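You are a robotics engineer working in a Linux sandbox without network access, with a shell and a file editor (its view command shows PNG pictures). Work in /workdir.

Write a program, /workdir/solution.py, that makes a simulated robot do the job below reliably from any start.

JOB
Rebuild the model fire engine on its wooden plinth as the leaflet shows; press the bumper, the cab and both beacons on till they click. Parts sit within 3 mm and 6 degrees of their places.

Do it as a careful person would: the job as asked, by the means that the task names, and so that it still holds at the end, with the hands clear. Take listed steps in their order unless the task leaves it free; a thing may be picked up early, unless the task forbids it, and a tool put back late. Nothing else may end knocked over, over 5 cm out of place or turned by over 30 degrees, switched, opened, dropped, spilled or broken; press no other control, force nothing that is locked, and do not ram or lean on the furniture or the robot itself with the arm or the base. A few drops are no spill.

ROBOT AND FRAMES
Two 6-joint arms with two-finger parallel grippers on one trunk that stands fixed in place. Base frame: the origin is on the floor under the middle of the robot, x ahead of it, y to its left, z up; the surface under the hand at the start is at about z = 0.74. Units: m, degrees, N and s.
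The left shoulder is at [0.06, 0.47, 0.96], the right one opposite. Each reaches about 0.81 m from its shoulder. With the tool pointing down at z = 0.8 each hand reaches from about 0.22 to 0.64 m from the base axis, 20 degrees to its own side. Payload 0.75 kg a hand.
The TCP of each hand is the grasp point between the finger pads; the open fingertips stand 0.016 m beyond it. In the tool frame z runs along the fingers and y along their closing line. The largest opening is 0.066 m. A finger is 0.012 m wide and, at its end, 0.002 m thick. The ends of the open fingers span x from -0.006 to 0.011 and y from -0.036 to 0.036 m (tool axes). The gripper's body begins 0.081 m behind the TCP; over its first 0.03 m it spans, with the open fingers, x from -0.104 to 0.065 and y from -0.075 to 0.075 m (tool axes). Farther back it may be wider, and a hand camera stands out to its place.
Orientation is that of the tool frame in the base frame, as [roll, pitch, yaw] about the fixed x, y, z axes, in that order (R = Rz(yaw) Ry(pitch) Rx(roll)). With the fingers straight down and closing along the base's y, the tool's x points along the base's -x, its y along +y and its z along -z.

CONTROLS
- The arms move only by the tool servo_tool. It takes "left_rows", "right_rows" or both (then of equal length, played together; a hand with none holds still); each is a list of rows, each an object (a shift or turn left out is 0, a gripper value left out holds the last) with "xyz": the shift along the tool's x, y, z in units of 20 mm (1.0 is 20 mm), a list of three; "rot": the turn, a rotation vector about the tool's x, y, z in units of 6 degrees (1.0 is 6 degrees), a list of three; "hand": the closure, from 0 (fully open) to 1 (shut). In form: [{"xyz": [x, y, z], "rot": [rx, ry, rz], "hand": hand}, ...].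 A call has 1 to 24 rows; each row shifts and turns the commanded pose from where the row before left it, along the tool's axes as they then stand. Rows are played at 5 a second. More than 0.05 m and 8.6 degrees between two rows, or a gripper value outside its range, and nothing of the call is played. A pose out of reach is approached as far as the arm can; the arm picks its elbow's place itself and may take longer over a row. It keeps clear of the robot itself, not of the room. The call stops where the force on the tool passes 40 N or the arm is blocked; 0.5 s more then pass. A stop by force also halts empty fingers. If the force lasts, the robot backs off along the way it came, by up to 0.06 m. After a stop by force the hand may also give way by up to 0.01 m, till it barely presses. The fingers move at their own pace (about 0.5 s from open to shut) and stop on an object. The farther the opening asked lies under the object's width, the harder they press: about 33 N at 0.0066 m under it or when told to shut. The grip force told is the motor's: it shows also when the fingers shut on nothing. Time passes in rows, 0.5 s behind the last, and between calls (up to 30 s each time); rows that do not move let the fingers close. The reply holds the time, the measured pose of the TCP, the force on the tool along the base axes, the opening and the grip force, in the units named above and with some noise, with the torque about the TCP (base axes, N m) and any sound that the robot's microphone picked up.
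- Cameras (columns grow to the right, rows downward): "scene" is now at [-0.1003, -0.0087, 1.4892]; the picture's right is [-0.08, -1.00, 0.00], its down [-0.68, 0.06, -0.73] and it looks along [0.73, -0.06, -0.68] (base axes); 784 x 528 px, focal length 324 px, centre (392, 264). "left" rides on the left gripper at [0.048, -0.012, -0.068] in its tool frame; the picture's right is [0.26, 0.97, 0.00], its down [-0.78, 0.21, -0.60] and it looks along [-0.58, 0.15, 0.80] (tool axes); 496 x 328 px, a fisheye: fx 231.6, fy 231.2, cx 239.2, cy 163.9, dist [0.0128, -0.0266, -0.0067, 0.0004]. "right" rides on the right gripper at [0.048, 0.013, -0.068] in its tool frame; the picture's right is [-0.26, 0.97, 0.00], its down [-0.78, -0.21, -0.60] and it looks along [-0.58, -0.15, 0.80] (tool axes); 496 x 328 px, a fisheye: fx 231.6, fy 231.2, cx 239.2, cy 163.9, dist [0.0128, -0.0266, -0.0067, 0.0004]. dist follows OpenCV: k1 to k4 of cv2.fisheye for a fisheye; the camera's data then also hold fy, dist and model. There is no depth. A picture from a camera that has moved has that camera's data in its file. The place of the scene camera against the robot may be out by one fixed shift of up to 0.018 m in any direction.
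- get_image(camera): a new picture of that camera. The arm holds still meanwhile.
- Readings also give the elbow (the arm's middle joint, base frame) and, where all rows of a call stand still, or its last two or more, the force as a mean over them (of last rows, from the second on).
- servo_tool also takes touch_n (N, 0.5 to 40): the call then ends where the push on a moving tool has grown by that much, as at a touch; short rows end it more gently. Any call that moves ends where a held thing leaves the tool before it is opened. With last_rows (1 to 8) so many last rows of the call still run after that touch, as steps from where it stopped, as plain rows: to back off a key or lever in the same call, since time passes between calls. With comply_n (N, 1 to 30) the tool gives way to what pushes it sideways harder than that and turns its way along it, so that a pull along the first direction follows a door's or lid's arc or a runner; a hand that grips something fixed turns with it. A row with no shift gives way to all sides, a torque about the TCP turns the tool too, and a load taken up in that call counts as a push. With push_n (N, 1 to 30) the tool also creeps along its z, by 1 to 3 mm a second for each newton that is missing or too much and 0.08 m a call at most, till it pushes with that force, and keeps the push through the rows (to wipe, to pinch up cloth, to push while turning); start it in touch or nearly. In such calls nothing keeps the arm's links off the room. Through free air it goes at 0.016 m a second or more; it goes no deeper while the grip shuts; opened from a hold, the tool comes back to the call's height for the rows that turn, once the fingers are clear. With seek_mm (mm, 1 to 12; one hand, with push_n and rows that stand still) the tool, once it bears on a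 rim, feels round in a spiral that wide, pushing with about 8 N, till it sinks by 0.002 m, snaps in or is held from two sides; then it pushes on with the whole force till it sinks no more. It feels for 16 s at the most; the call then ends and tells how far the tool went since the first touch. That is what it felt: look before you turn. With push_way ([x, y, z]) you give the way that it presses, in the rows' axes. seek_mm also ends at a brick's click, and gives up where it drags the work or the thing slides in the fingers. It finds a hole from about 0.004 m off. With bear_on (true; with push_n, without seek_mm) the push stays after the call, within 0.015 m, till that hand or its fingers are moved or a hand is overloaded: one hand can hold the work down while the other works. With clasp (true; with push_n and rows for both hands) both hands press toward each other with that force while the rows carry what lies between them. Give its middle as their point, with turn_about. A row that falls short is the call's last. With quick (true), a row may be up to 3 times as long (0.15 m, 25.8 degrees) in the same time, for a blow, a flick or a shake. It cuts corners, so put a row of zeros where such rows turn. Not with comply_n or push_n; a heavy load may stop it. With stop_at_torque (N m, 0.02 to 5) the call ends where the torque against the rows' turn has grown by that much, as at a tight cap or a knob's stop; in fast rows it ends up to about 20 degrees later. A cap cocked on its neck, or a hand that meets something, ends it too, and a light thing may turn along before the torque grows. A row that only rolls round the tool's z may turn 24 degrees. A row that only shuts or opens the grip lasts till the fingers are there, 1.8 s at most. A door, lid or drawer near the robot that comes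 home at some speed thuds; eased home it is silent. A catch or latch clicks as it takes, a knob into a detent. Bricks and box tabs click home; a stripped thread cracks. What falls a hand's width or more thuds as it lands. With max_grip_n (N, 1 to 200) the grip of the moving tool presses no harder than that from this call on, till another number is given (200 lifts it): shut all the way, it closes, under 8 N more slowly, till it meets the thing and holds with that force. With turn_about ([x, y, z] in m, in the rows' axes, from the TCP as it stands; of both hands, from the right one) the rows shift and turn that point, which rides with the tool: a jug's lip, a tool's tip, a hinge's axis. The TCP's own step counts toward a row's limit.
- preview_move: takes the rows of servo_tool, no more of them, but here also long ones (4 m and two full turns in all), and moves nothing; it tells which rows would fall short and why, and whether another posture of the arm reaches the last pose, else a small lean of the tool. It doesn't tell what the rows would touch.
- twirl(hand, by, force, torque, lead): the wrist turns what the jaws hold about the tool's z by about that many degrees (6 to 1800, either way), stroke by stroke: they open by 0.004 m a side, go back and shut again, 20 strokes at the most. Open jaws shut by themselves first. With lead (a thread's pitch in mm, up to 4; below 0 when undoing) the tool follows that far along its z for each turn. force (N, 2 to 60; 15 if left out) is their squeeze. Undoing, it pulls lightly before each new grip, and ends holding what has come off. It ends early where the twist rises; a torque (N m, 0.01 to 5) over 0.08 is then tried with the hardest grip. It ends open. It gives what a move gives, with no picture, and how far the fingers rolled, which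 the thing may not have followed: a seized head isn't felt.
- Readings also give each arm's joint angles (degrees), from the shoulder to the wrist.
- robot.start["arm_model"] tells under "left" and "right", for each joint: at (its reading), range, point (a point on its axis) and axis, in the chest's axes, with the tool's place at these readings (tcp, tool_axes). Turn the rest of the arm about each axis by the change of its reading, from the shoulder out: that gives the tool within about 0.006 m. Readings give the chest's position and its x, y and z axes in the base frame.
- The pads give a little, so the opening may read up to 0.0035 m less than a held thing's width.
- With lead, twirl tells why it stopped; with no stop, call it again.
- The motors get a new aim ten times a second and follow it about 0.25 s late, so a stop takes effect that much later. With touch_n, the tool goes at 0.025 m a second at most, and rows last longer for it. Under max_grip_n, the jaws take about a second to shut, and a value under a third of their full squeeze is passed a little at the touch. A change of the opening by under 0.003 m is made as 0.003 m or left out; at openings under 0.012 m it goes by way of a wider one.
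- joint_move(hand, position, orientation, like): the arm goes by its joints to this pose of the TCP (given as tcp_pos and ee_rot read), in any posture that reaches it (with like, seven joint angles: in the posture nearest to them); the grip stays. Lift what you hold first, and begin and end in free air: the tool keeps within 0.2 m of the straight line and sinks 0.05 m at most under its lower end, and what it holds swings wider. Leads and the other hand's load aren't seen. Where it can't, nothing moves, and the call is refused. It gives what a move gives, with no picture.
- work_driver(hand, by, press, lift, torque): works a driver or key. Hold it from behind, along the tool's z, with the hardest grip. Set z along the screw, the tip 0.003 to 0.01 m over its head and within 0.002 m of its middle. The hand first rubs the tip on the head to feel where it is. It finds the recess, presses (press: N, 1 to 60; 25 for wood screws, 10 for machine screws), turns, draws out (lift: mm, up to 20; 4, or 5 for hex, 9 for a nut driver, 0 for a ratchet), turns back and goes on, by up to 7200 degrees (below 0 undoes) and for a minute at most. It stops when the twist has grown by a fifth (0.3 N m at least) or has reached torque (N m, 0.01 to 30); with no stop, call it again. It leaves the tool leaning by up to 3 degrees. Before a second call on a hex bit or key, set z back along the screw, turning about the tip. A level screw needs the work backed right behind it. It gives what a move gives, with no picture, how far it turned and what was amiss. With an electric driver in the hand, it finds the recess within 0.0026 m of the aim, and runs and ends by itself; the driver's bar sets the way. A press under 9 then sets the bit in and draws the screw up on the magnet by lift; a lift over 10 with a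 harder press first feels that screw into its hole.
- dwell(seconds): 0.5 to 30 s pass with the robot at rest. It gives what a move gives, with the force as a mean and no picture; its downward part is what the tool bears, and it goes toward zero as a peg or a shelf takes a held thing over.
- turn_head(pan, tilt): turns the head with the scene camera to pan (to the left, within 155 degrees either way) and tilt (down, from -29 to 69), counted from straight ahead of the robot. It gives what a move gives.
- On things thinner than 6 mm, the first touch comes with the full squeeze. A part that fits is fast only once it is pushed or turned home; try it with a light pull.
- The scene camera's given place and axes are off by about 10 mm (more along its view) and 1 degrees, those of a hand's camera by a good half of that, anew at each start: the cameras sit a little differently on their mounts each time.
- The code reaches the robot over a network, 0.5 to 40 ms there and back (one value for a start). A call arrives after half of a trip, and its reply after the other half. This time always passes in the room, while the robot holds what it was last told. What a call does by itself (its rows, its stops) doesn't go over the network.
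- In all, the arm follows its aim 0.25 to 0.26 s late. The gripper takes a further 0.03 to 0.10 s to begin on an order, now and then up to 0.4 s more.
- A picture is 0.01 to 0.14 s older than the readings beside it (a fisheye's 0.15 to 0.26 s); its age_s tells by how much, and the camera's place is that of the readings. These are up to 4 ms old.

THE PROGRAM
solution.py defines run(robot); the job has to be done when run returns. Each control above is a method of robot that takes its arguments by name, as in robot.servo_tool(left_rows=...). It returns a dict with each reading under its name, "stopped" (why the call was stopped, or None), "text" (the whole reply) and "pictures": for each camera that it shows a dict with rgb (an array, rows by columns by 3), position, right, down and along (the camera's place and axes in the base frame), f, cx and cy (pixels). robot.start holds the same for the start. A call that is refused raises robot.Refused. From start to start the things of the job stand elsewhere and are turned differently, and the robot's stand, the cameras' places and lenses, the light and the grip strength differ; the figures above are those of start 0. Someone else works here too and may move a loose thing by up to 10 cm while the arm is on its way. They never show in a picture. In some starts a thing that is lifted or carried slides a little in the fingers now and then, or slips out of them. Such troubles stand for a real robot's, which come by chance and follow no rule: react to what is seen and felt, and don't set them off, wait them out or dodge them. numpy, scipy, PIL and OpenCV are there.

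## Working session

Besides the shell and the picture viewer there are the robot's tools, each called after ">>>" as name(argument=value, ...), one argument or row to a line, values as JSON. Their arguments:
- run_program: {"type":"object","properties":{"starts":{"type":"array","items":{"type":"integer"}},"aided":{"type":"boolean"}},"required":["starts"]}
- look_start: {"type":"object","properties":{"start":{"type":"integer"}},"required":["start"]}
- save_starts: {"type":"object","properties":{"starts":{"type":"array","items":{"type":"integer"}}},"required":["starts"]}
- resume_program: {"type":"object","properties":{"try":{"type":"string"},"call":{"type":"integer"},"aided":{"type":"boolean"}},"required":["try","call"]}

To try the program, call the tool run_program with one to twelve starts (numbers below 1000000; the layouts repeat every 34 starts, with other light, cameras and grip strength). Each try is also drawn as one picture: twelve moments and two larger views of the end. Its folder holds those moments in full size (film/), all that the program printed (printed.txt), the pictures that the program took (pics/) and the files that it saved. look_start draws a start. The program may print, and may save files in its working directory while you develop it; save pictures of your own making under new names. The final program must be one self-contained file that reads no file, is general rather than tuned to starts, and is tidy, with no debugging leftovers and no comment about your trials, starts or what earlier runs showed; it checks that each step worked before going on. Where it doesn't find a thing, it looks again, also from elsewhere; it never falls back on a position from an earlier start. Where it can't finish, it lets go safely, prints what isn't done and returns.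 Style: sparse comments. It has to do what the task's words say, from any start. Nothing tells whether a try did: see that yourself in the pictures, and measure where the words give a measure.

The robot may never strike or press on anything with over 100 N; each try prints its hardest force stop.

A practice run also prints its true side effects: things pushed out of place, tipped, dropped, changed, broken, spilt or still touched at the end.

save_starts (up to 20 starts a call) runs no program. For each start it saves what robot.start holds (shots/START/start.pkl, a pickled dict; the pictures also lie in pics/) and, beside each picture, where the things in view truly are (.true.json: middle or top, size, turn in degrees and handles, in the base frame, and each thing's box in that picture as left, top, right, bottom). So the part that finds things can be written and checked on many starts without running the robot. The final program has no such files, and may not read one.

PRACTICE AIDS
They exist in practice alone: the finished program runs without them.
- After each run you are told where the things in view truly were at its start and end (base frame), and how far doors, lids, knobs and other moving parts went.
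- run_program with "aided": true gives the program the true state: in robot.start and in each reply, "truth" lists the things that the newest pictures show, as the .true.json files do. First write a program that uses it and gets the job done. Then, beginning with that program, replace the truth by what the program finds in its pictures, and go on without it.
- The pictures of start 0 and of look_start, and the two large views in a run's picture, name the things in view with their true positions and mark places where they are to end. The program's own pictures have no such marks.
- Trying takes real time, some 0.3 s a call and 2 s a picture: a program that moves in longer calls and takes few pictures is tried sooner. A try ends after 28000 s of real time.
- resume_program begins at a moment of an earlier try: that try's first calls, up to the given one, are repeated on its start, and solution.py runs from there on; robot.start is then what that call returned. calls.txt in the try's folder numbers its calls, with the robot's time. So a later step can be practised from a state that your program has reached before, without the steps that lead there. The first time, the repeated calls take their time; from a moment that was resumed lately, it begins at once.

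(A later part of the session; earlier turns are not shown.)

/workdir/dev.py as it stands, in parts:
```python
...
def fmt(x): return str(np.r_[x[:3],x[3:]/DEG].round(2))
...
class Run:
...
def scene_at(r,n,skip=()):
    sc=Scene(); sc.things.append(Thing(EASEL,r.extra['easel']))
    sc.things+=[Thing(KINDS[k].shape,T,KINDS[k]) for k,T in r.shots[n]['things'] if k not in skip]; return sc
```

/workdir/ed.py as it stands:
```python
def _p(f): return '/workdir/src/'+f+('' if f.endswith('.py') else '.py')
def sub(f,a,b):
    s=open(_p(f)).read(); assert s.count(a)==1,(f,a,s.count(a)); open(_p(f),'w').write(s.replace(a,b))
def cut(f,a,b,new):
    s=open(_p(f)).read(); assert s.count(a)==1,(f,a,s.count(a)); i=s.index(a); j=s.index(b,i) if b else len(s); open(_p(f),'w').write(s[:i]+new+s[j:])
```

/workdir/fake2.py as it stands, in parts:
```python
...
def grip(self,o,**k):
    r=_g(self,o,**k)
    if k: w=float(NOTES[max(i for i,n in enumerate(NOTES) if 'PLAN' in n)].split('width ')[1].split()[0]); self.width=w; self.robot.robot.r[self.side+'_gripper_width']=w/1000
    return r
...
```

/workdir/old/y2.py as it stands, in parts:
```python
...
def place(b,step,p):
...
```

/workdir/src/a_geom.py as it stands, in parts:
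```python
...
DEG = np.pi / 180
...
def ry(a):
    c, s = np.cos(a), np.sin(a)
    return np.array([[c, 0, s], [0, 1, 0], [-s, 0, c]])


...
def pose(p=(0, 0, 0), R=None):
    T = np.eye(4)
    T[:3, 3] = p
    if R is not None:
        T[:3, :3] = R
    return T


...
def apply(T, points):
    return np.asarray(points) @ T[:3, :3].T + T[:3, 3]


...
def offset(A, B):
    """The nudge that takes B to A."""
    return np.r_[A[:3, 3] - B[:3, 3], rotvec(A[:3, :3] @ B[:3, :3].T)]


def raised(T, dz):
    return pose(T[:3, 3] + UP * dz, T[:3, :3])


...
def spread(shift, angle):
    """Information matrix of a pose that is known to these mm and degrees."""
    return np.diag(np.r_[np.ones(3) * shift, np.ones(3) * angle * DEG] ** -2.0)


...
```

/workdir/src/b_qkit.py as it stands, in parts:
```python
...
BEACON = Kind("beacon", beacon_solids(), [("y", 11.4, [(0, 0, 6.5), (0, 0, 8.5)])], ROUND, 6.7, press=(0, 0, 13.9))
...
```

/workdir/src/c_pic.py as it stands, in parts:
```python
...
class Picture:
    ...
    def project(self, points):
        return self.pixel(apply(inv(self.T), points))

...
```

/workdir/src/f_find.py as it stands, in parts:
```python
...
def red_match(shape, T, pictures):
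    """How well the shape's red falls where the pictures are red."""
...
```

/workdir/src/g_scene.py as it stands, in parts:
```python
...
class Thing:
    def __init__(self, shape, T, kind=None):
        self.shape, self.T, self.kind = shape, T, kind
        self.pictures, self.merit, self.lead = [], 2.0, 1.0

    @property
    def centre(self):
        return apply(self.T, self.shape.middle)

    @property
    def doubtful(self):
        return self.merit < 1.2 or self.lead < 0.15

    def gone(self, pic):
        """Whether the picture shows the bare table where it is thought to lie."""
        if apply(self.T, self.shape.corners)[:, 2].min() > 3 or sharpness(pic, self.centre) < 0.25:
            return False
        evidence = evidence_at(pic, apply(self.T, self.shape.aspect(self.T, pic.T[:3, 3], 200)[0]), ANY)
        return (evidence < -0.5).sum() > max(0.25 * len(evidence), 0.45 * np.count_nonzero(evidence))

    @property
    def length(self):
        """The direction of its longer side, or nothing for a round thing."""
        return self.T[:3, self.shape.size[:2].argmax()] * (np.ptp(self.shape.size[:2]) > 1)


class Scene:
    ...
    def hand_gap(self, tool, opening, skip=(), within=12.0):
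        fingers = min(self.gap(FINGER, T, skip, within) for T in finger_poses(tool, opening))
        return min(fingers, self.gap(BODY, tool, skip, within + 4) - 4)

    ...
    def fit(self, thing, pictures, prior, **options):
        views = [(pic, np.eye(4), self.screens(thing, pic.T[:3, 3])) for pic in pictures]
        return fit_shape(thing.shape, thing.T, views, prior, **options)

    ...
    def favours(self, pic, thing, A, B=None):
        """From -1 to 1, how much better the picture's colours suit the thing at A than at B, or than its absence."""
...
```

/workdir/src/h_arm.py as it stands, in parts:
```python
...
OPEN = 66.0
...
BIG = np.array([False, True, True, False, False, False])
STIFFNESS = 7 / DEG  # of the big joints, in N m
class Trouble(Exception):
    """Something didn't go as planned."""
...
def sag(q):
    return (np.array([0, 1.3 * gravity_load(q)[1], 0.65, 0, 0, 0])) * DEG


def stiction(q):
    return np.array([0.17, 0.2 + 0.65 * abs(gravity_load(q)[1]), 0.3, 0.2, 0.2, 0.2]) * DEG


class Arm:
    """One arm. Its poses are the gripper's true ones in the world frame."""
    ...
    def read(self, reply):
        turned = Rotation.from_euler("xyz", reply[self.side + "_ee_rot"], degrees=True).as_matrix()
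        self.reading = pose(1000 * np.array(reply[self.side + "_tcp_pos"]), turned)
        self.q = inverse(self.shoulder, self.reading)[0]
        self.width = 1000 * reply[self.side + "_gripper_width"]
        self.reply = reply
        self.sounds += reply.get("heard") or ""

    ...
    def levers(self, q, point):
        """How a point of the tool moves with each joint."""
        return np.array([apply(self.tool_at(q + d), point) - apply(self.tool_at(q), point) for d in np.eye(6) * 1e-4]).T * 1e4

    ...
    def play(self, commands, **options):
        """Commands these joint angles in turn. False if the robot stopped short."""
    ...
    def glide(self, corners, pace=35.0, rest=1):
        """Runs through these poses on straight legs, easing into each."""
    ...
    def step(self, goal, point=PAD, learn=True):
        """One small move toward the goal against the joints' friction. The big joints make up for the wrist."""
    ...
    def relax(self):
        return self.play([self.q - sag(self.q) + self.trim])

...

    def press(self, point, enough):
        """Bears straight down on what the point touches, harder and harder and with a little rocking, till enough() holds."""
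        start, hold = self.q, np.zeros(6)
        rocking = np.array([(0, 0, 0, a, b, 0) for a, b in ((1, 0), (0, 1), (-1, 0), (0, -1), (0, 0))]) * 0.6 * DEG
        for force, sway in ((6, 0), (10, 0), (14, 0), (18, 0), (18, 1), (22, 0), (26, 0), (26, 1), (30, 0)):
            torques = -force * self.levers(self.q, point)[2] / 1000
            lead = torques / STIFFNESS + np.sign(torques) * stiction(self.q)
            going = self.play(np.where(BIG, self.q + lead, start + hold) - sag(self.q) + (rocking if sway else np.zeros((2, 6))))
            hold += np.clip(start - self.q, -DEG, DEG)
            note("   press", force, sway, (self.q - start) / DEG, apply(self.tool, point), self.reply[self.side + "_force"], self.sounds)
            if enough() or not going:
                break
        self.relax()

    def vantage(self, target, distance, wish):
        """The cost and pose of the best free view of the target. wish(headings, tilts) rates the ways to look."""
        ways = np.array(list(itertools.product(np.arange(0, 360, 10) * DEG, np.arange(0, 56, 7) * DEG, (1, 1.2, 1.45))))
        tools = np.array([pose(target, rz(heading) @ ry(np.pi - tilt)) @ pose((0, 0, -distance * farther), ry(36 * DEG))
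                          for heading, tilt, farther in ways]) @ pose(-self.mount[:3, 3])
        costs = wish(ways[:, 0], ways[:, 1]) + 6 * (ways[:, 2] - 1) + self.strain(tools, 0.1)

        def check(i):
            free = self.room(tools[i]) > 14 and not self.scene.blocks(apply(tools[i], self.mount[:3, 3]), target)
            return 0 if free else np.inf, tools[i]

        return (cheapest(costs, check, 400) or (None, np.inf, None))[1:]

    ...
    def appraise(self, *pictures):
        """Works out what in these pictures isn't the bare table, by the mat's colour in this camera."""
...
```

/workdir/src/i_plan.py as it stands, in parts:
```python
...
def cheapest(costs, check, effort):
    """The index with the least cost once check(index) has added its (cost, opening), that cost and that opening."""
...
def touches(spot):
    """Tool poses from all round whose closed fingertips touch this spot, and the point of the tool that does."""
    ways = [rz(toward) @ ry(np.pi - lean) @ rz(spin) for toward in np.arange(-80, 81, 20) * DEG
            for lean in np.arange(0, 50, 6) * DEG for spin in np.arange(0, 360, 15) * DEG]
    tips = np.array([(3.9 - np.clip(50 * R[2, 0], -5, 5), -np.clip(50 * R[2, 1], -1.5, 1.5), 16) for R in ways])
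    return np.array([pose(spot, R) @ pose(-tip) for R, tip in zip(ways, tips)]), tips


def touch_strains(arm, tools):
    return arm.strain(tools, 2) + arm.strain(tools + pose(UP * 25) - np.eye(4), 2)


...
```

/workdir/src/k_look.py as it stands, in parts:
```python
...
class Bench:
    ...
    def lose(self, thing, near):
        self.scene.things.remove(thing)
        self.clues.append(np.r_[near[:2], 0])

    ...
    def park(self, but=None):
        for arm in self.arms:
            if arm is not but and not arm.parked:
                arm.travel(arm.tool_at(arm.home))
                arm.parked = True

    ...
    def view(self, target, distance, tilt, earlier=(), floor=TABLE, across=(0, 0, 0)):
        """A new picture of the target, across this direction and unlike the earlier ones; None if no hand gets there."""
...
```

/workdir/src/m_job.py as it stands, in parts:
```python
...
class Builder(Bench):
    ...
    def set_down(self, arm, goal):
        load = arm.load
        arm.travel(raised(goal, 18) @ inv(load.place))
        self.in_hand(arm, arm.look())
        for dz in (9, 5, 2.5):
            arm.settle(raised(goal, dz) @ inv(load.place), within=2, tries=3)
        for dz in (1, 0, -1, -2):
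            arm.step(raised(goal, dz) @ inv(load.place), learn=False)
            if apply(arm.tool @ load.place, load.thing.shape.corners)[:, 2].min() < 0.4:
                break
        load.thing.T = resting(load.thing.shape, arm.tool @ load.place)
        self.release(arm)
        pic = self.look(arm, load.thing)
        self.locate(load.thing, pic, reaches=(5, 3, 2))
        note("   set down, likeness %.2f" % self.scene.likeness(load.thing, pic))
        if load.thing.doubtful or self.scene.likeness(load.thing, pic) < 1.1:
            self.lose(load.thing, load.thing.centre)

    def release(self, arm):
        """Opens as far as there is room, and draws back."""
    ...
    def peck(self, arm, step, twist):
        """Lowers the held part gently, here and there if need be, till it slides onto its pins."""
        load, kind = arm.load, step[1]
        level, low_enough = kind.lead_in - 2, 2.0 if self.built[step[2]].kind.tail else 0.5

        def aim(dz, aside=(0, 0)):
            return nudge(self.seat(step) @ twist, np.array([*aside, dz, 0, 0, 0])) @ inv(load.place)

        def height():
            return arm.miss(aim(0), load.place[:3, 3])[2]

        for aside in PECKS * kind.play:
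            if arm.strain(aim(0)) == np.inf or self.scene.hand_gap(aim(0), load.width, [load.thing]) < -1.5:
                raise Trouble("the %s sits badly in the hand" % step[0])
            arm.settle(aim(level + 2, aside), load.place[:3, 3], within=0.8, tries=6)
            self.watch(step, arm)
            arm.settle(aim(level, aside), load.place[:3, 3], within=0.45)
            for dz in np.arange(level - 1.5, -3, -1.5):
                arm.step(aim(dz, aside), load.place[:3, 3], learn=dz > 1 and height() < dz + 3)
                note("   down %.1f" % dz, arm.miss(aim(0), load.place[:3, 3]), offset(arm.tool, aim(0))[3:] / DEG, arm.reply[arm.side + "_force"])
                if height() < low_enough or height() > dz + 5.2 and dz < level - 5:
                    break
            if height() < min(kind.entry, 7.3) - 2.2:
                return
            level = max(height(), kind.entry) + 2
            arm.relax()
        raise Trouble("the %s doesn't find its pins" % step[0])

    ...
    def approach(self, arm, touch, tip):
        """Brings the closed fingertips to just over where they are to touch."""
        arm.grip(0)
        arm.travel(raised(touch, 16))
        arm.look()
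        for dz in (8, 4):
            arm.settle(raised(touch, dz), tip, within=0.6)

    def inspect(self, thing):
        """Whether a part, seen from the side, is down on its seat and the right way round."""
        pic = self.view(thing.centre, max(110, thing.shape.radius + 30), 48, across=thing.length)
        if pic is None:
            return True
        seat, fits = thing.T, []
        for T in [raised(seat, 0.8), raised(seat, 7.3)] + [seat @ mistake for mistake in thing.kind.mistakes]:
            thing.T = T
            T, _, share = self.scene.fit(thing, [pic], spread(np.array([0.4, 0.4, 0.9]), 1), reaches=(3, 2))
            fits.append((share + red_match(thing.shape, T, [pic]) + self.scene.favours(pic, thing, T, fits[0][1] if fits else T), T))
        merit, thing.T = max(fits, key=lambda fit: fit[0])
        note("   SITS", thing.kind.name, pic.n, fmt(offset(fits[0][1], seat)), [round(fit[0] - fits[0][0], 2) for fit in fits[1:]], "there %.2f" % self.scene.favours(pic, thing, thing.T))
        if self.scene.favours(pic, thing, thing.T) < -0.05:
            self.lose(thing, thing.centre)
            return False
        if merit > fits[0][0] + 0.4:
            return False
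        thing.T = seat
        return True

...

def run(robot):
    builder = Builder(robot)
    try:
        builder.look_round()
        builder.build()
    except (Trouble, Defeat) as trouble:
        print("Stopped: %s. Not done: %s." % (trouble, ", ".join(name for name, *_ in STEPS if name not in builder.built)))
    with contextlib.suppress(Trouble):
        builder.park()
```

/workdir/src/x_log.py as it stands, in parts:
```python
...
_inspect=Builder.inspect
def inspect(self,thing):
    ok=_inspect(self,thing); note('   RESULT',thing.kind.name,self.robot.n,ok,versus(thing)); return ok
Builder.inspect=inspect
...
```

```bash
cd /workdir && cat > /tmp/e5.py <<'E'
from ed import *
cut('m_job','    def inspect(self, thing):','def run(robot)','''    def judge(self, thing, pic, mistakes):
        """How much better a picture suits a part on its seat than off it, how surely it is there, and its best place off the seat."""
        seat, shape, fits = thing.T, thing.shape, []
        lifts = [pose((0, 0, 0.8)), pose((0, 0, 7.3))] + [pose((0, 0, 4), ry(s / shape.size[0])) for s in (10, -10) if shape.size[0] > 80]
        for k, start in enumerate([*lifts, *mistakes]):
            thing.T = seat @ start
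            T, _, share = self.scene.fit(thing, [pic], spread(np.array([0.4, 0.4, 0.9]), 1), reaches=(3, 2))
            seated = k < len(lifts) and apply(T - seat, shape.corners)[:, 2].max() < 3.4
            fits.append((share + red_match(shape, T, [pic]) + self.scene.favours(pic, thing, T, fits[0][2] if fits else T), seated, T))
        thing.T = seat
        on, off = (max((fit for fit in fits if fit[1] == seated), key=lambda fit: fit[0], default=(fits[0][0] - 1, seated, seat))
                   for seated in (True, False))
        note("   SITS", thing.kind.name, pic.n, fmt(offset(on[2], seat)), "lead %.2f there %.2f" % (on[0] - off[0], self.scene.favours(pic, thing, on[2])))
        return on[0] - off[0], self.scene.favours(pic, thing, (on if on[0] > off[0] else off)[2]), off[2]

    def inspect(self, thing, mistakes=()):
        """Whether a part, seen from the side, is down on its seat. In doubt it is looked at from elsewhere too."""
        pictures, verdicts, lead, there = [], [], 0, 0
        while len(pictures) < 3 and (lead < 0.25 or there < 0):
            if not (pic := self.view(thing.centre, max(110, thing.shape.radius + 30), 48, pictures, across=thing.length)):
                break
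            pictures.append(pic)
            verdicts.append(self.judge(thing, pic, mistakes))
            lead, there = np.mean([verdict[:2] for verdict in verdicts], 0)
        if there < -0.05:
            self.lose(thing, thing.centre)
        elif lead < -0.2:
            thing.T = min(verdicts, key=lambda verdict: verdict[0])[2]
        return there >= -0.05 and lead >= -0.2

    def press_home(self, thing):
        """Presses on the part with closed fingertips till it clicks."""
        spot = apply(thing.T, thing.kind.press)
        tools, tips = touches(spot)
        costs, arm = min(((touch_strains(arm, tools), arm) for arm in self.arms), key=lambda option: option[0].min() + option[1].parked)
        for _ in range(6):
            found = cheapest(costs, lambda i: (0.3 * max(4 - self.scene.hand_gap(tools[i], 0, [thing], 4), 0) ** 2, 0), 400)
            if found is None:
                break
            touch, tip = tools[found[0]], tips[found[0]]
            note("   PRESS", thing.kind.name, touch[:3, 2], touch[:3, 0], "%.1f" % found[1])
            costs += np.abs(tools - touch)[:, :3, :3].max((1, 2)) < 0.6
            self.park(but=arm)
            self.approach(arm, touch, tip)
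            arm.sounds = ""
            for dz in (2, 0, -1):
                arm.step(raised(touch, dz), tip, learn=False)
            arm.press(tip, spot)
            arm.glide([raised(touch, 25)], pace=12)
            arm.grip(OPEN)
            if arm.clicked:
                return
            if not self.inspect(thing):
                raise Trouble("the %s came off under the fingers" % thing.kind.name)
        print("No click was heard from the %s." % thing.kind.name)


''')
sub('m_job','''            self.release(arm)
        if not self.inspect(thing):
            raise Trouble("the %s doesn't sit" % step[0])
        if thing.kind.press and not arm.sounds.endswith("snap"):
''','''            if thing.kind is BEACON:  # fingertips would slide off its dome
                arm.press(arm.load.place[:3, 3], thing.T[:3, 3])
            self.release(arm)
        if not arm.clicked and not self.inspect(thing, thing.kind.mistakes):
            raise Trouble("the %s doesn't sit" % step[0])
        if thing.kind.press and not arm.clicked:
''')
sub('m_job','if not arm.clicked and not self.inspect','if not (thing.kind.press and arm.clicked) and not self.inspect')
sub('m_job','if height() < min(kind.entry, 7.3) - 2.2:','if height() < (2.8 if kind.shape.size[0] > 80 else min(kind.entry, 7.3) - 2.2):')
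cut('h_arm','    def press(self, point, enough):','    def vantage','''    def press(self, point, spot):
        """Bears straight down on the spot, harder and harder and with a little rocking, till it clicks or the point slips off."""
        start, hold = self.q, np.zeros(6)
        rocking = np.array([(0, 0, 0, a, b, 0) for a, b in ((1, 0), (0, 1), (-1, 0), (0, -1), (0, 0))]) * 0.6 * DEG
        for force, sway in ((6, 0), (10, 0), (14, 0), (18, 0), (18, 1), (22, 0), (26, 0), (26, 1), (30, 0)):
            miss = apply(self.tool, point) - spot
            if self.clicked or miss[2] < -3 or np.hypot(*miss[:2]) > 3.2:
                break
            torques = -np.r_[1.2 * miss[:2], force] @ self.levers(self.q, point) / 1000
            lead = torques / STIFFNESS + np.sign(torques) * stiction(self.q)
            if not self.play(np.where(BIG, self.q + lead, start + hold) - sag(self.q) + (rocking if sway else np.zeros((2, 6)))):
                break
            hold += np.clip(start - self.q, -DEG, DEG)
            note("   press", force, sway, (self.q - start) / DEG, apply(self.tool, point) - spot, self.reply[self.side + "_force"], self.sounds)
        self.relax()

''')
sub('h_arm','''    @property
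    def hand(self):''','''    @property
    def clicked(self):
        return self.sounds.endswith("snap")

    @property
    def hand(self):''')
sub('x_log','def inspect(self,thing):\n    ok=_inspect(self,thing);','def inspect(self,thing,*a):\n    ok=_inspect(self,thing,*a);')
E
PYTHONPATH=/workdir python3 /tmp/e5.py; cat > r7.py <<'E'
from dev import *
def note(*a): pass
for d in sys.argv[1:]:
    r=Run(d); notes=open(r.d+'/notes.txt').read().split('\n'); out=[]
    mats={s:Arm.__new__(Arm) for s in ('left','right')}
    for a in mats.values(): a.mats=[]
    for n in range(3,22,3):
        if n in r.shots: p=r.pic(n); mats[p.side].appraise(p)
    seen=set()
    for l in notes:
        if ' SITS ' not in l: continue
        n=int([w for w in l.split() if w.isdigit()][0]); name=l.split('SITS ')[1].split(' %d '%n)[0]
        pic=r.pic(n); mats[pic.side].appraise(pic); b=Builder.__new__(Builder); b.scene=scene_at(r,n)
        t=max((t for t in b.scene.things if t.kind and t.kind.name==name),key=lambda t:round(t.centre[2]/20)*1000-np.linalg.norm(pic.project(t.centre)-pic.centre))
        lead,there,off=b.judge(t,pic,() if name in seen else t.kind.mistakes); seen.add(name)
        if lead<.3 or there<.15: out.append('%s#%d %.2f/%.2f'%(name,n,lead,there))
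    print(d,out,flush=True)
E
(python3 r7.py 021_start109 021_start111 021_start114 021_start116 022_start102 & python3 r7.py 022_start107 022_start117 022_start119 022_start121 022_start122; wait)
```

```text
021_start109 ['panel#50 0.17/0.52', 'siren#62 0.23/0.63', 'beacon#94 0.18/0.39', 'panel#156 1.47/0.14']
022_start107 ['main boom#204 -0.56/0.20', 'basket boom#223 -0.57/0.15', 'locker#244 0.03/0.78', 'main boom#246 0.10/0.12']
021_start111 ['panel#50 0.24/0.47', 'siren#57 0.13/0.64', 'panel#150 1.56/0.14', 'cover#153 0.30/0.70']
022_start117 ['panel#57 0.08/0.58', 'beacon#97 0.29/0.51', 'panel#164 1.52/0.09', 'main boom#172 0.26/0.30']
021_start114 ['panel#54 0.15/0.50', 'beacon#94 -0.05/0.43', 'panel#155 1.47/0.11', 'ladder#160 0.10/0.80', 'main boom#163 0.21/0.48']
022_start119 []
021_start116 ['panel#63 0.17/0.53', 'panel#161 1.42/0.11']
022_start121 ['panel#51 0.29/0.54', 'beacon#109 0.12/0.56', 'panel#169 1.38/0.13', 'main boom#177 0.13/0.38']
022_start102 ['siren#60 0.29/0.67', 'beacon#85 0.25/0.50']
022_start122 ['panel#155 1.52/0.11', 'main boom#163 0.14/0.37']
```

```bash
cd /workdir && for d in runs/019_* runs/02*; do [ -f $d/notes.txt ] && awk -v d=${d#runs/} '/PLAN siren/{p=$0; h=""; lo=""} /locate/{lo=lo" "$(NF-2)} /in hand/{h=h" "$(NF-2)} /RESULT siren/{if(!done){split(p,a," "); print d,a[4],"w",a[8],"loc",lo,"hand",h,"->",$(NF-2); done=1}}' $d/notes.txt; done; awk '/CKPT siren/{f=1} /CKPT bell/{exit} f' runs/022_start122/notes.txt | cut -c1-150 | grep -v "follow\|watch\|settle"
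```

```text
019_start69 left w 14.5 loc  -1 -1 hand  0 -0 -> -1
019_start70 left w 14.5 loc  -2 -2 hand  -1 -1 -> -0
019_start71 left w 14.5 loc  -2 -2 hand  1 1 1 -> -0
020_start106 left w 14.5 loc  0 -0 hand  -0 -1 -0 -0 -0 -> -0
020_start73 right w 14.5 loc  2 2 hand  -8 -8 -> -4
020_start75 left w 14.5 loc  -3 -3 hand  -2 -2 -> -2
020_start77 left w 14.5 loc  -4 -4 hand  -2 -2 -> -2
020_start79 left w 14.5 loc  -1 -1 hand  -2 -1 -> -0
020_start81 left w 14.5 loc  -5 -5 hand  -0 0 -> 0
021_start109 left w 14.5 loc  -4 -3 hand  -3 -3 -> -2
021_start111 left w 14.5 loc  -2 -1 hand  -1 -1 -0 -> -0
021_start114 left w 14.5 loc  0 0 hand  -0 -0 -> -0
021_start116 left w 14.5 loc  2 2 hand  -0 -1 -> 0
022_start102 left w 14.5 loc  0 -0 hand  -0 -0 -> -0
022_start107 right w 14.5 loc  0 0 hand  0 1 -0 -> 0
022_start117 left w 14.5 loc  -0 -1 hand  -5 -4 -> -2
022_start119 left w 14.5 loc  -1 -0 hand  -0 -1 -> 0
022_start121 left w 14.5 loc  -1 -0 hand  -1 -1 -> -1
022_start122 left w 14.5 loc  -2 -2 hand  -5 -4 -> -4
[253] CKPT siren
[253] PLAN siren left cost 1.8 width 14.5 opening 32.0 [139.29 343.17   9.52] -> [ 49.21 190.12  42.03] True [ 0.12  0.05 -0.99]
[256]    locate 47 -0.02 -0.12 0.00 -0.00 0.00 1.00 share 0.61 TRUTH [ 0.2 -1.   0.7] yaw -2 tilt 0/0
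[256]    likeness 1.21
[264]    locate 48 0.10 0.09 0.00 -0.00 0.00 0.21 share 0.61 TRUTH [ 0.1 -1.1  0.7] yaw -2 tilt 0/0
[274]    gripped 13.4 27.1
[276]    held 49 -0.33 -0.04 0.02 0.04 0.04 0.03 0.36
[277]    astray -0.43 -0.03 -0.13 -0.00 0.04 0.01 [-0.44 -0.03 -0.13]
[280]    in hand 50 -0.13 -0.01 -0.21 -0.01 0.27 0.00 width 13.4 TRUTH [-0.7  0.3  1. ] yaw -5 tilt 3/0
[285]    in hand 51 0.16 -0.00 -0.06 -0.00 0.23 0.00 width 13.4 TRUTH [-1.1  0.   0.8] yaw -4 tilt 3/0
[296]    down 6.2 [-0.16 -0.23  7.22] [-0.13  0.06  0.25] [-4.2, 4.0, 2.8]
[297]    down 4.7 [ 0.45 -0.23  5.52] [-0.12  0.06  0.26] [-4.6, 3.0, 3.2]
[298]    down 3.2 [ 1.06 -1.72  3.66] [-0.43 -0.12  0.25] [2.5, -2.7, 4.2]
[299]    down 1.7 [ 0.62 -1.46  1.34] [-0.32 -0.03  0.27] [-6.5, 5.5, 3.0]
[300]    down 0.2 [ 0.48 -1.37  1.24] [-0.31  0.08  0.37] [7.2, -8.2, -0.2]
[301]    down -1.3 [ 0.6  -1.21 -0.44] [-0.51 -0.11  0.47] [-1.7, 1.7, 4.2]
[312]    SITS siren 52 -0.06 -0.05 0.48 0.12 -0.09 -0.04 [(-1.13), (-1.27), (-1.22), (-1.0), (-0.5), (-0.51), (-0.98), (-1.02)] there 0.68
[312]    RESULT siren 52 True TRUTH [-0.6 -0.9  0.8] yaw -4 tilt 0/0
```

```bash
cd /workdir && ls && wc -l src/*.py && cat mk.sh
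```

```text
__pycache__
both.sh
c1.py
c2.py
cfit.py
ck.py
crops.py
d1.py
d2.py
d3.py
d4.py
d5.py
dev.py
e1.py
e2.py
e3.py
ed.py
f1.py
fake.py
fake2.py
ffit.py
g1.py
g2.py
k1.py
lay.py
mfit.py
mk.sh
mon.sh
n.sh
o3.py
old
ortho.py
p1.py
p2.py
p3.py
p4.py
p5.py
p6.py
pfit.py
pics
plot.py
prep.py
q1.py
q2.py
q3.py
q4.py
q5.py
q6.py
r1.py
r2.py
r3.py
r4.py
r5.py
r6.py
r7.py
runs
s1.py
shots
solution.py
src
start0
t1.py
t10.py
t11.py
t2.py
t3.py
t4.py
t5.py
t6.py
t7.py
t8.py
t9.py
tab.py
tab2.py
tab3.py
u1.py
u2.py
u3.py
u4.py
u5.py
u6.py
u7.py
util.py
v
v1.py
v2.py
v3.py
v4.py
v5.py
w1.py
   214 src/a_geom.py
    24 src/b_prim.py
   247 src/b_qkit.py
   217 src/c_pic.py
   105 src/d_kin.py
    69 src/e_fit.py
    64 src/e_load.py
   174 src/f_find.py
   276 src/g_scene.py
   270 src/h_arm.py
   202 src/i_plan.py
   165 src/k_look.py
   385 src/m_job.py
   125 src/x_log.py
  2537 total
#!/bin/bash
cd /workdir
if [ $# = 0 ]; then cat src/[a-w]_*.py | grep -v '^ *note(' > solution.py; else cat src/[a-w]_*.py $(for f in "$@"; do echo src/$f.py; done) > solution.py; fi
python3 -m py_compile solution.py
```

```bash
cd /workdir && cat src/m_job.py
```

```text
# The job

# Where to try in turn when a part comes to stand on its pins' tips, in units of its play.
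PECKS = np.array([(0, 0), (0, 0), (1, 0), (-1, 0), (0, 1), (0, -1), (1.3, 1.3), (-1.3, -1.3), (1.3, -1.3), (-1.3, 1.3),
                  (2.4, 0), (-2.4, 0), (0, 2.4), (0, -2.4)])


def squared(place, grasp, share=1.0):
    """Where a part at this place in the hand comes to lie when the jaws have closed on it and turned it square."""
    middle = apply(grasp, PAD)
    face = np.eye(3)[np.abs(grasp[:3, 1]).argmax()]
    axis = place[:3, :3] @ face * np.sign(face @ grasp[:3, 1])
    R = turn(share * unit(np.cross(axis, [0, 1, 0])) * np.arccos(min(axis[1], 1))) @ place[:3, :3]
    return pose(apply(place, middle) * [1, 0, 1], R) @ pose(-middle)


class Builder(Bench):
    def look_round(self):
        self.get_bearings()
        pictures = self.survey()
        self.find([CHASSIS], pictures)
        if not self.loose:
            raise Defeat("the chassis can't be found")
        self.built["chassis"], = self.loose
        self.find(PARTS, pictures)

    def build(self):
        tries, shunned = Counter(), {name: [] for name, *_ in STEPS}
        for _ in range(3):
            while step := next((step for step in STEPS if step[0] not in self.built), None):
                tries[step[0]] += 1
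                if tries[step[0]] > 12:
                    raise Defeat("the %s won't go on" % step[0])
                try:
                    self.transfer(step, shunned[step[0]])
                except Trouble as trouble:
                    note("TROUBLE", step[0], trouble)
                    self.recover(step)
                    self.review([step[2]])
            if self.review([name for name, *_ in STEPS]):
                return
        raise Defeat("parts keep coming off")

    def review(self, names):
        """Inspects those of these parts that are only set on; any that has come off is loose again."""
        for name, kind, *_ in STEPS:
            if name in names and name in self.built and not kind.press and kind is not INTERIOR:
                thing = self.built.pop(name)
                if self.inspect(thing):
                    self.built[name] = thing
        return all(name in self.built for name in names)

    def seat(self, step):
        return self.built[step[2]].T @ pose(step[3])

    def at_hand(self, kind):
        """The loose parts of this kind, once all that is in doubt has been looked into."""
        for _ in range(3):
            if self.clues or self.scene.missing([kind] * PARTS.count(kind)):
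                self.find(PARTS)
            if things := [thing for thing in self.loose if thing.kind is kind]:
                return things
        raise Defeat("the %s is nowhere to be seen" % kind.name)

    def transfer(self, step, shunned):
        """Takes the part to its seat, or to where it can be taken better."""
        things = self.at_hand(step[1])
        seat = reachable_seat(self.arms, self.scene, things[0], self.seat(step))
        if seat is None:
            raise Defeat("the %s's seat is out of reach" % step[0])
        plans = [(plan_transfer(self.arms, self.scene, thing, seat, shunned, direct=thing.lead > 0.1 or not ground(thing.centre)), thing)
                 for thing in things]
        if not any(plan for plan, _ in plans):
            plans = [(plan_fetch(self.arms, self.scene, thing, shunned), thing) for thing in things]
        plan, thing = min(plans, key=lambda pair: pair[0].cost if pair[0] else np.inf)
        if plan is None:
            raise Trouble("no hand gets at the %s" % step[0])
        arm, thing.T = plan.arm, thing.T @ plan.spin
        note("PLAN", step[0], arm.side, "cost %.1f width %.1f opening %.1f" % (plan.cost, plan.width, plan.opening), thing.centre, "->", plan.goal is not None and plan.goal[:3, 3], plan.final, (thing.T @ plan.grasp)[:3, 2])
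        shunned.append((arm, thing.T @ plan.grasp))
        self.park(but=arm)
        self.pick(thing, plan)
        shunned.pop()
        astray = offset(arm.load.place, inv(plan.grasp))
        note("   astray", fmt(astray), apply(arm.load.place @ plan.grasp, PAD) - PAD)
        if plan.goal is None or np.linalg.norm(astray[3:]) > 6 * DEG or np.linalg.norm(apply(arm.load.place @ plan.grasp, PAD) - PAD) > 3:
            plan = plan_transfer(self.arms, self.scene, thing, seat, holder=arm, direct=plan.final)
            if thing.T[2, 2] < 0.7 and (plan is None or plan.cost > 40) and (tipping := plan_tipping(arm, self.scene)):
                note("   tipping", tipping.cost, tipping.goal[2, :3])
                plan, thing.lead = tipping, 0
            if plan is None:
                raise Trouble("there is no room to set the %s down" % step[0])
        if plan.final:
            self.insert(arm, step, plan.goal)
        else:
            self.set_down(arm, plan.goal)

    def recover(self, step):
        """Draws the hands up, and sets down what they still hold."""
        for arm, attempt in itertools.product(self.arms, range(4)):
            if arm.load and (arm.width < 1.2 or attempt == 3):
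                self.lose(arm.load.thing, arm.tool[:3, 3])
                arm.load = None
            if arm.parked or attempt and not arm.load and arm.width > OPEN - 4:
                continue
            with contextlib.suppress(Trouble):
                if arm.room(arm.tool) < 15:
                    arm.glide([backed(arm.tool, 35)], pace=12)
                if not arm.load:
                    arm.grip(OPEN)
                    continue
                self.in_hand(arm, arm.look())
                plan = attempt < 2 and plan_transfer(self.arms, self.scene, arm.load.thing, self.seat(step), holder=arm, direct=False)
                self.set_down(arm, plan.goal if plan else arm.load.origin)

    def locate(self, thing, pic, shift=2.0, angle=3.0, reaches=(3, 2)):
        """Refits a loose part with a new picture; the older ones count only if they agree."""
        alone = self.scene.fit(thing, [pic], rest_prior(thing, shift, angle), reaches=reaches)[0]
        moved = np.abs(apply(alone, thing.shape.corners) - apply(thing.T, thing.shape.corners)).max() > 2 and not thing.kind.round
        thing.pictures = [pic] if moved else thing.pictures[-3:] + [pic]
        return self.scene.refit(thing, thing.pictures, rest_prior(thing, shift, angle), reaches)

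    def pick(self, thing, plan):
        arm = plan.arm

        def hold(dz=0.0):
            return backed(thing.T @ plan.grasp, dz)

        tips = apply(hold(), [(x, y * plan.opening / 2, 16) for x in (-1.1, 8.9) for y in (-1, 1)])
        clear = max(apply(thing.T, thing.shape.corners)[:, 2].max() - tips[:, 2].min(), 4) + 3
        if arm.width < OPEN - 4:
            arm.grip(OPEN)
        arm.travel(hold(max(clear + 28, TALLEST - tips[:, 2].min())))
        pic = self.look(arm, thing)
        self.locate(thing, pic, 3, 4, (6, 4, 3, 2))
        likeness = self.scene.likeness(thing, pic)
        note("   likeness %.2f" % likeness)
        if likeness < 0.6:
            self.lose(thing, thing.centre)
            raise Trouble("the %s isn't where it was" % thing.kind.name)
        self.note_strays(pic, thing.centre)
        if self.clues:
            raise Trouble("things have been moved")
        if arm.strain(hold()) == np.inf or self.scene.hand_gap(hold(), plan.opening, [thing]) < -0.5:
            raise Trouble("the %s lies otherwise than thought" % thing.kind.name)
        arm.grip(plan.opening)
        arm.glide([hold(clear + 6)])
        arm.settle(hold(clear + 2), within=1.0)
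        self.locate(thing, arm.look())
        for dz in np.arange(clear - 2, 1, -4):
            arm.step(hold(dz))
            if np.linalg.norm(arm.miss(hold(dz))[:2]) > 1.5:
                arm.settle(hold(dz), within=1.0, tries=3)
        arm.settle(hold(), within=0.8)
        if arm.miss(hold())[2] > 3.5:
            raise Trouble("the fingers don't get down round the %s" % thing.kind.name)
        arm.relax()
        if np.linalg.norm(arm.miss(hold())) > 1.8:
            arm.settle(hold(), within=0.8)
        closing = arm.tool
        arm.grip(0, max_grip_n=25)
        note("   gripped", arm.width, arm.reply[arm.side + "_grasp_force"])
        if arm.width < 1.2 or abs(arm.width - plan.width) > 3 + 0.5 * plan.width * (plan.goal is None):
            arm.grip(plan.opening)
            self.lose(thing, thing.centre)
            raise Trouble("the grip on the %s missed" % thing.kind.name)
        arm.lower(closing, PAD, 1)
        pic = arm.look()
        place = inv(arm.tool) @ thing.T
        place[1, 3] -= apply(place @ plan.grasp, PAD)[1]
        fits = []
        for share in (0, 0.33, 0.67, 1) if plan.goal is None else [0 if thing.kind.round else 1]:
            thing.T = arm.tool @ squared(place, plan.grasp, share)
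            doubt = (1.5, 4) if plan.goal is None else (np.array([0.7, 0.7, 0.2]), np.array([0.5, 0.5, 1]))
            fits.append((self.scene.refit(thing, [pic], spread(*doubt), (4, 3, 2)), thing.T))
        share, thing.T = max(fits, key=lambda fit: fit[0])
        arm.load, thing.pictures = Load(thing, inv(arm.tool) @ thing.T, arm.width, pic.seen_from(arm.mount)), []
        note("   held", pic.n, fmt(offset(arm.load.place, place)), "%.2f" % share)
        arm.glide([raised(arm.tool, 25)], pace=12)
        if plan.goal is None:
            self.in_hand(arm, arm.look())

    def in_hand(self, arm, pic):
        arm.load.follow(pic.seen_from(arm.mount), -arm.tool[2, :3])
        arm.load.thing.T = arm.tool @ arm.load.place

    def set_down(self, arm, goal):
        load = arm.load
        arm.travel(raised(goal, 18) @ inv(load.place))
        self.in_hand(arm, arm.look())
        for dz in (9, 5, 2.5):
            arm.settle(raised(goal, dz) @ inv(load.place), within=2, tries=3)
        for dz in (1, 0, -1, -2):
            arm.step(raised(goal, dz) @ inv(load.place), learn=False)
            if apply(arm.tool @ load.place, load.thing.shape.corners)[:, 2].min() < 0.4:
                break
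        load.thing.T = resting(load.thing.shape, arm.tool @ load.place)
        self.release(arm)
        pic = self.look(arm, load.thing)
        self.locate(load.thing, pic, reaches=(5, 3, 2))
        note("   set down, likeness %.2f" % self.scene.likeness(load.thing, pic))
        if load.thing.doubtful or self.scene.likeness(load.thing, pic) < 1.1:
            self.lose(load.thing, load.thing.centre)

    def release(self, arm):
        """Opens as far as there is room, and draws back."""
        arm.relax()
        tool, thing = arm.tool, arm.load.thing
        margin = next((m for m in (16, 11, 7) if self.scene.hand_gap(tool, min(arm.width + m, OPEN), [thing], 3) > 1.5), 4)
        arm.load = None
        arm.grip(min(arm.width + margin, OPEN))
        for dz in np.arange(3, apply(thing.T, thing.shape.corners)[:, 2].max() - tool[2, 3] + 22, 4):
            arm.step(backed(tool, dz))
        arm.glide([backed(arm.tool, 30)], pace=12)
        arm.grip(OPEN)

    def watch(self, step, arm):
        """Refits the held part, the chassis and this step's carrier with a new picture."""
        pic, chassis, carrier = arm.look(), self.built["chassis"], self.built[step[2]]
        if arm.load:
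            self.in_hand(arm, pic)
            pic = pic.seen_from(pic.T, pic.free & ~grown(pic.covered(arm.load.thing.shape.solids, arm.load.thing.T), 3))
        chassis.pictures = chassis.pictures[-1:] + [pic]
        T, _, share = self.scene.fit(chassis, chassis.pictures, rest_prior(chassis, 1.0, 0.4), reaches=(4, 3, 2), most=700)
        note("   watch chassis", fmt(offset(T, chassis.T)), "%.2f" % share)
        shift = T @ inv(chassis.T)
        for thing in self.built.values():
            thing.T = T if thing is chassis else shift @ thing.T
        if carrier is not chassis:
            T, _, share = self.scene.fit(carrier, [pic], spread(np.array([0.5, 0.5, 0.1]), np.array([0.1, 0.1, 0.4])), reaches=(3, 2), most=500)
            note("   watch carrier", fmt(offset(T, carrier.T)), "%.2f" % share)
            carrier.T = T

    def insert(self, arm, step, goal):
        """Sets the held part on its pins, lets go, and presses it home if it clicks."""
        thing, twist = arm.load.thing, inv(self.seat(step)) @ goal
        arm.sounds, self.built["chassis"].pictures = "", []
        arm.travel(raised(goal, thing.kind.lead_in + 18) @ inv(arm.load.place))
        self.watch(step, arm)
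        with self.steadying(self.built[step[2]], arm):
            self.peck(arm, step, twist)
            thing.T = self.seat(step) @ max(thing.kind.spins, key=lambda spin: np.trace(spin.T @ twist))
            if thing.kind is BEACON:  # fingertips would slide off its dome
                arm.press(arm.load.place[:3, 3], thing.T[:3, 3])
            self.release(arm)
        if not (thing.kind.press and arm.clicked) and not self.inspect(thing, thing.kind.mistakes):
            raise Trouble("the %s doesn't sit" % step[0])
        if thing.kind.press and not arm.clicked:
            self.press_home(thing)
        self.built[step[0]] = thing

    def peck(self, arm, step, twist):
        """Lowers the held part gently, here and there if need be, till it slides onto its pins."""
        load, kind = arm.load, step[1]
        level, low_enough = kind.lead_in - 2, 2.0 if self.built[step[2]].kind.tail else 0.5

        def aim(dz, aside=(0, 0)):
            return nudge(self.seat(step) @ twist, np.array([*aside, dz, 0, 0, 0])) @ inv(load.place)

        def height():
            return arm.miss(aim(0), load.place[:3, 3])[2]

        for aside in PECKS * kind.play:
            if arm.strain(aim(0)) == np.inf or self.scene.hand_gap(aim(0), load.width, [load.thing]) < -1.5:
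                raise Trouble("the %s sits badly in the hand" % step[0])
            arm.settle(aim(level + 2, aside), load.place[:3, 3], within=0.8, tries=6)
            self.watch(step, arm)
            arm.settle(aim(level, aside), load.place[:3, 3], within=0.45)
            for dz in np.arange(level - 1.5, -3, -1.5):
                arm.step(aim(dz, aside), load.place[:3, 3], learn=dz > 1 and height() < dz + 3)
                note("   down %.1f" % dz, arm.miss(aim(0), load.place[:3, 3]), offset(arm.tool, aim(0))[3:] / DEG, arm.reply[arm.side + "_force"])
                if height() < low_enough or height() > dz + 5.2 and dz < level - 5:
                    break
            if height() < (2.8 if kind.shape.size[0] > 80 else min(kind.entry, 7.3) - 2.2):
                return
            level = max(height(), kind.entry) + 2
            arm.relax()
        raise Trouble("the %s doesn't find its pins" % step[0])

    @contextlib.contextmanager
    def steadying(self, carrier, busy):
        """Rests the other hand's fingertips on the tail of a part that would tip under the busy hand's push."""
        arm, found = next(arm for arm in self.arms if arm is not busy), None
        if carrier.kind.tail and arm.outward * (apply(carrier.T, carrier.kind.tail) - busy.tool[:3, 3])[1] > 0:
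            tools, tips = touches(apply(carrier.T, carrier.kind.tail))
            apart = np.linalg.norm((tools - busy.tool)[:, :3] @ [0, 0, -130, 1], axis=1)
            with self.scene.sharing(busy.hand):
                found = cheapest(touch_strains(arm, tools) + (np.maximum(320 - apart, 0) / 25) ** 2, lambda i: (
                    0 if self.scene.hand_gap(tools[i], 0, [carrier]) > 6 else np.inf, 0), 400)
        if found is None:
            yield
            return
        touch, tip = tools[found[0]], tips[found[0]]
        note("   STEADY", touch[:3, 2], "%.1f" % found[1], apart[found[0]])
        try:
            with self.scene.sharing(busy.hand):
                self.approach(arm, touch, tip)
            arm.lower(raised(touch, 1), tip, 0)
            arm.relax()
            note("   steady at", arm.miss(touch, tip))
            with self.scene.sharing(arm.hand):
                yield
        finally:
            with self.scene.sharing(busy.hand):
                if not arm.parked:
                    arm.glide([raised(arm.tool, 25)], pace=12)
                self.park(but=busy)
                arm.grip(OPEN)

    def approach(self, arm, touch, tip):
        """Brings the closed fingertips to just over where they are to touch."""
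        arm.grip(0)
        arm.travel(raised(touch, 16))
        arm.look()
        for dz in (8, 4):
            arm.settle(raised(touch, dz), tip, within=0.6)

    def judge(self, thing, pic, mistakes):
        """How much better a picture suits a part on its seat than off it, how surely it is there, and its best place off the seat."""
        seat, shape, fits = thing.T, thing.shape, []
        lifts = [pose((0, 0, 0.8)), pose((0, 0, 7.3))] + [pose((0, 0, 4), ry(s / shape.size[0])) for s in (10, -10) if shape.size[0] > 80]
        for k, start in enumerate([*lifts, *mistakes]):
            thing.T = seat @ start
            T, _, share = self.scene.fit(thing, [pic], spread(np.array([0.4, 0.4, 0.9]), 1), reaches=(3, 2))
            seated = k < len(lifts) and apply(T - seat, shape.corners)[:, 2].max() < 3.4
            fits.append((share + red_match(shape, T, [pic]) + self.scene.favours(pic, thing, T, fits[0][2] if fits else T), seated, T))
        thing.T = seat
        on, off = (max((fit for fit in fits if fit[1] == seated), key=lambda fit: fit[0], default=(fits[0][0] - 1, seated, seat))
                   for seated in (True, False))
        note("   SITS", thing.kind.name, pic.n, fmt(offset(on[2], seat)), "lead %.2f there %.2f" % (on[0] - off[0], self.scene.favours(pic, thing, on[2])))
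        return on[0] - off[0], self.scene.favours(pic, thing, (on if on[0] > off[0] else off)[2]), off[2]

    def inspect(self, thing, mistakes=()):
        """Whether a part, seen from the side, is down on its seat. In doubt it is looked at from elsewhere too."""
        pictures, verdicts, lead, there = [], [], 0, 0
        while len(pictures) < 3 and (lead < 0.25 or there < 0):
            if not (pic := self.view(thing.centre, max(110, thing.shape.radius + 30), 48, pictures, across=thing.length)):
                break
            pictures.append(pic)
            verdicts.append(self.judge(thing, pic, mistakes))
            lead, there = np.mean([verdict[:2] for verdict in verdicts], 0)
        if there < -0.05:
            self.lose(thing, thing.centre)
        elif lead < -0.2:
            thing.T = min(verdicts, key=lambda verdict: verdict[0])[2]
        return there >= -0.05 and lead >= -0.2

    def press_home(self, thing):
        """Presses on the part with closed fingertips till it clicks."""
        spot = apply(thing.T, thing.kind.press)
        tools, tips = touches(spot)
        costs, arm = min(((touch_strains(arm, tools), arm) for arm in self.arms), key=lambda option: option[0].min() + option[1].parked)
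        for _ in range(6):
            found = cheapest(costs, lambda i: (0.3 * max(4 - self.scene.hand_gap(tools[i], 0, [thing], 4), 0) ** 2, 0), 400)
            if found is None:
                break
            touch, tip = tools[found[0]], tips[found[0]]
            note("   PRESS", thing.kind.name, touch[:3, 2], touch[:3, 0], "%.1f" % found[1])
            costs += np.abs(tools - touch)[:, :3, :3].max((1, 2)) < 0.6
            self.park(but=arm)
            self.approach(arm, touch, tip)
            arm.sounds = ""
            for dz in (2, 0, -1):
                arm.step(raised(touch, dz), tip, learn=False)
            arm.press(tip, spot)
            arm.glide([raised(touch, 25)], pace=12)
            arm.grip(OPEN)
            if arm.clicked:
                return
            if not self.inspect(thing):
                raise Trouble("the %s came off under the fingers" % thing.kind.name)
        print("No click was heard from the %s." % thing.kind.name)


def run(robot):
    builder = Builder(robot)
    try:
        builder.look_round()
        builder.build()
    except (Trouble, Defeat) as trouble:
        print("Stopped: %s. Not done: %s." % (trouble, ", ".join(name for name, *_ in STEPS if name not in builder.built)))
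    with contextlib.suppress(Trouble):
        builder.park()
```

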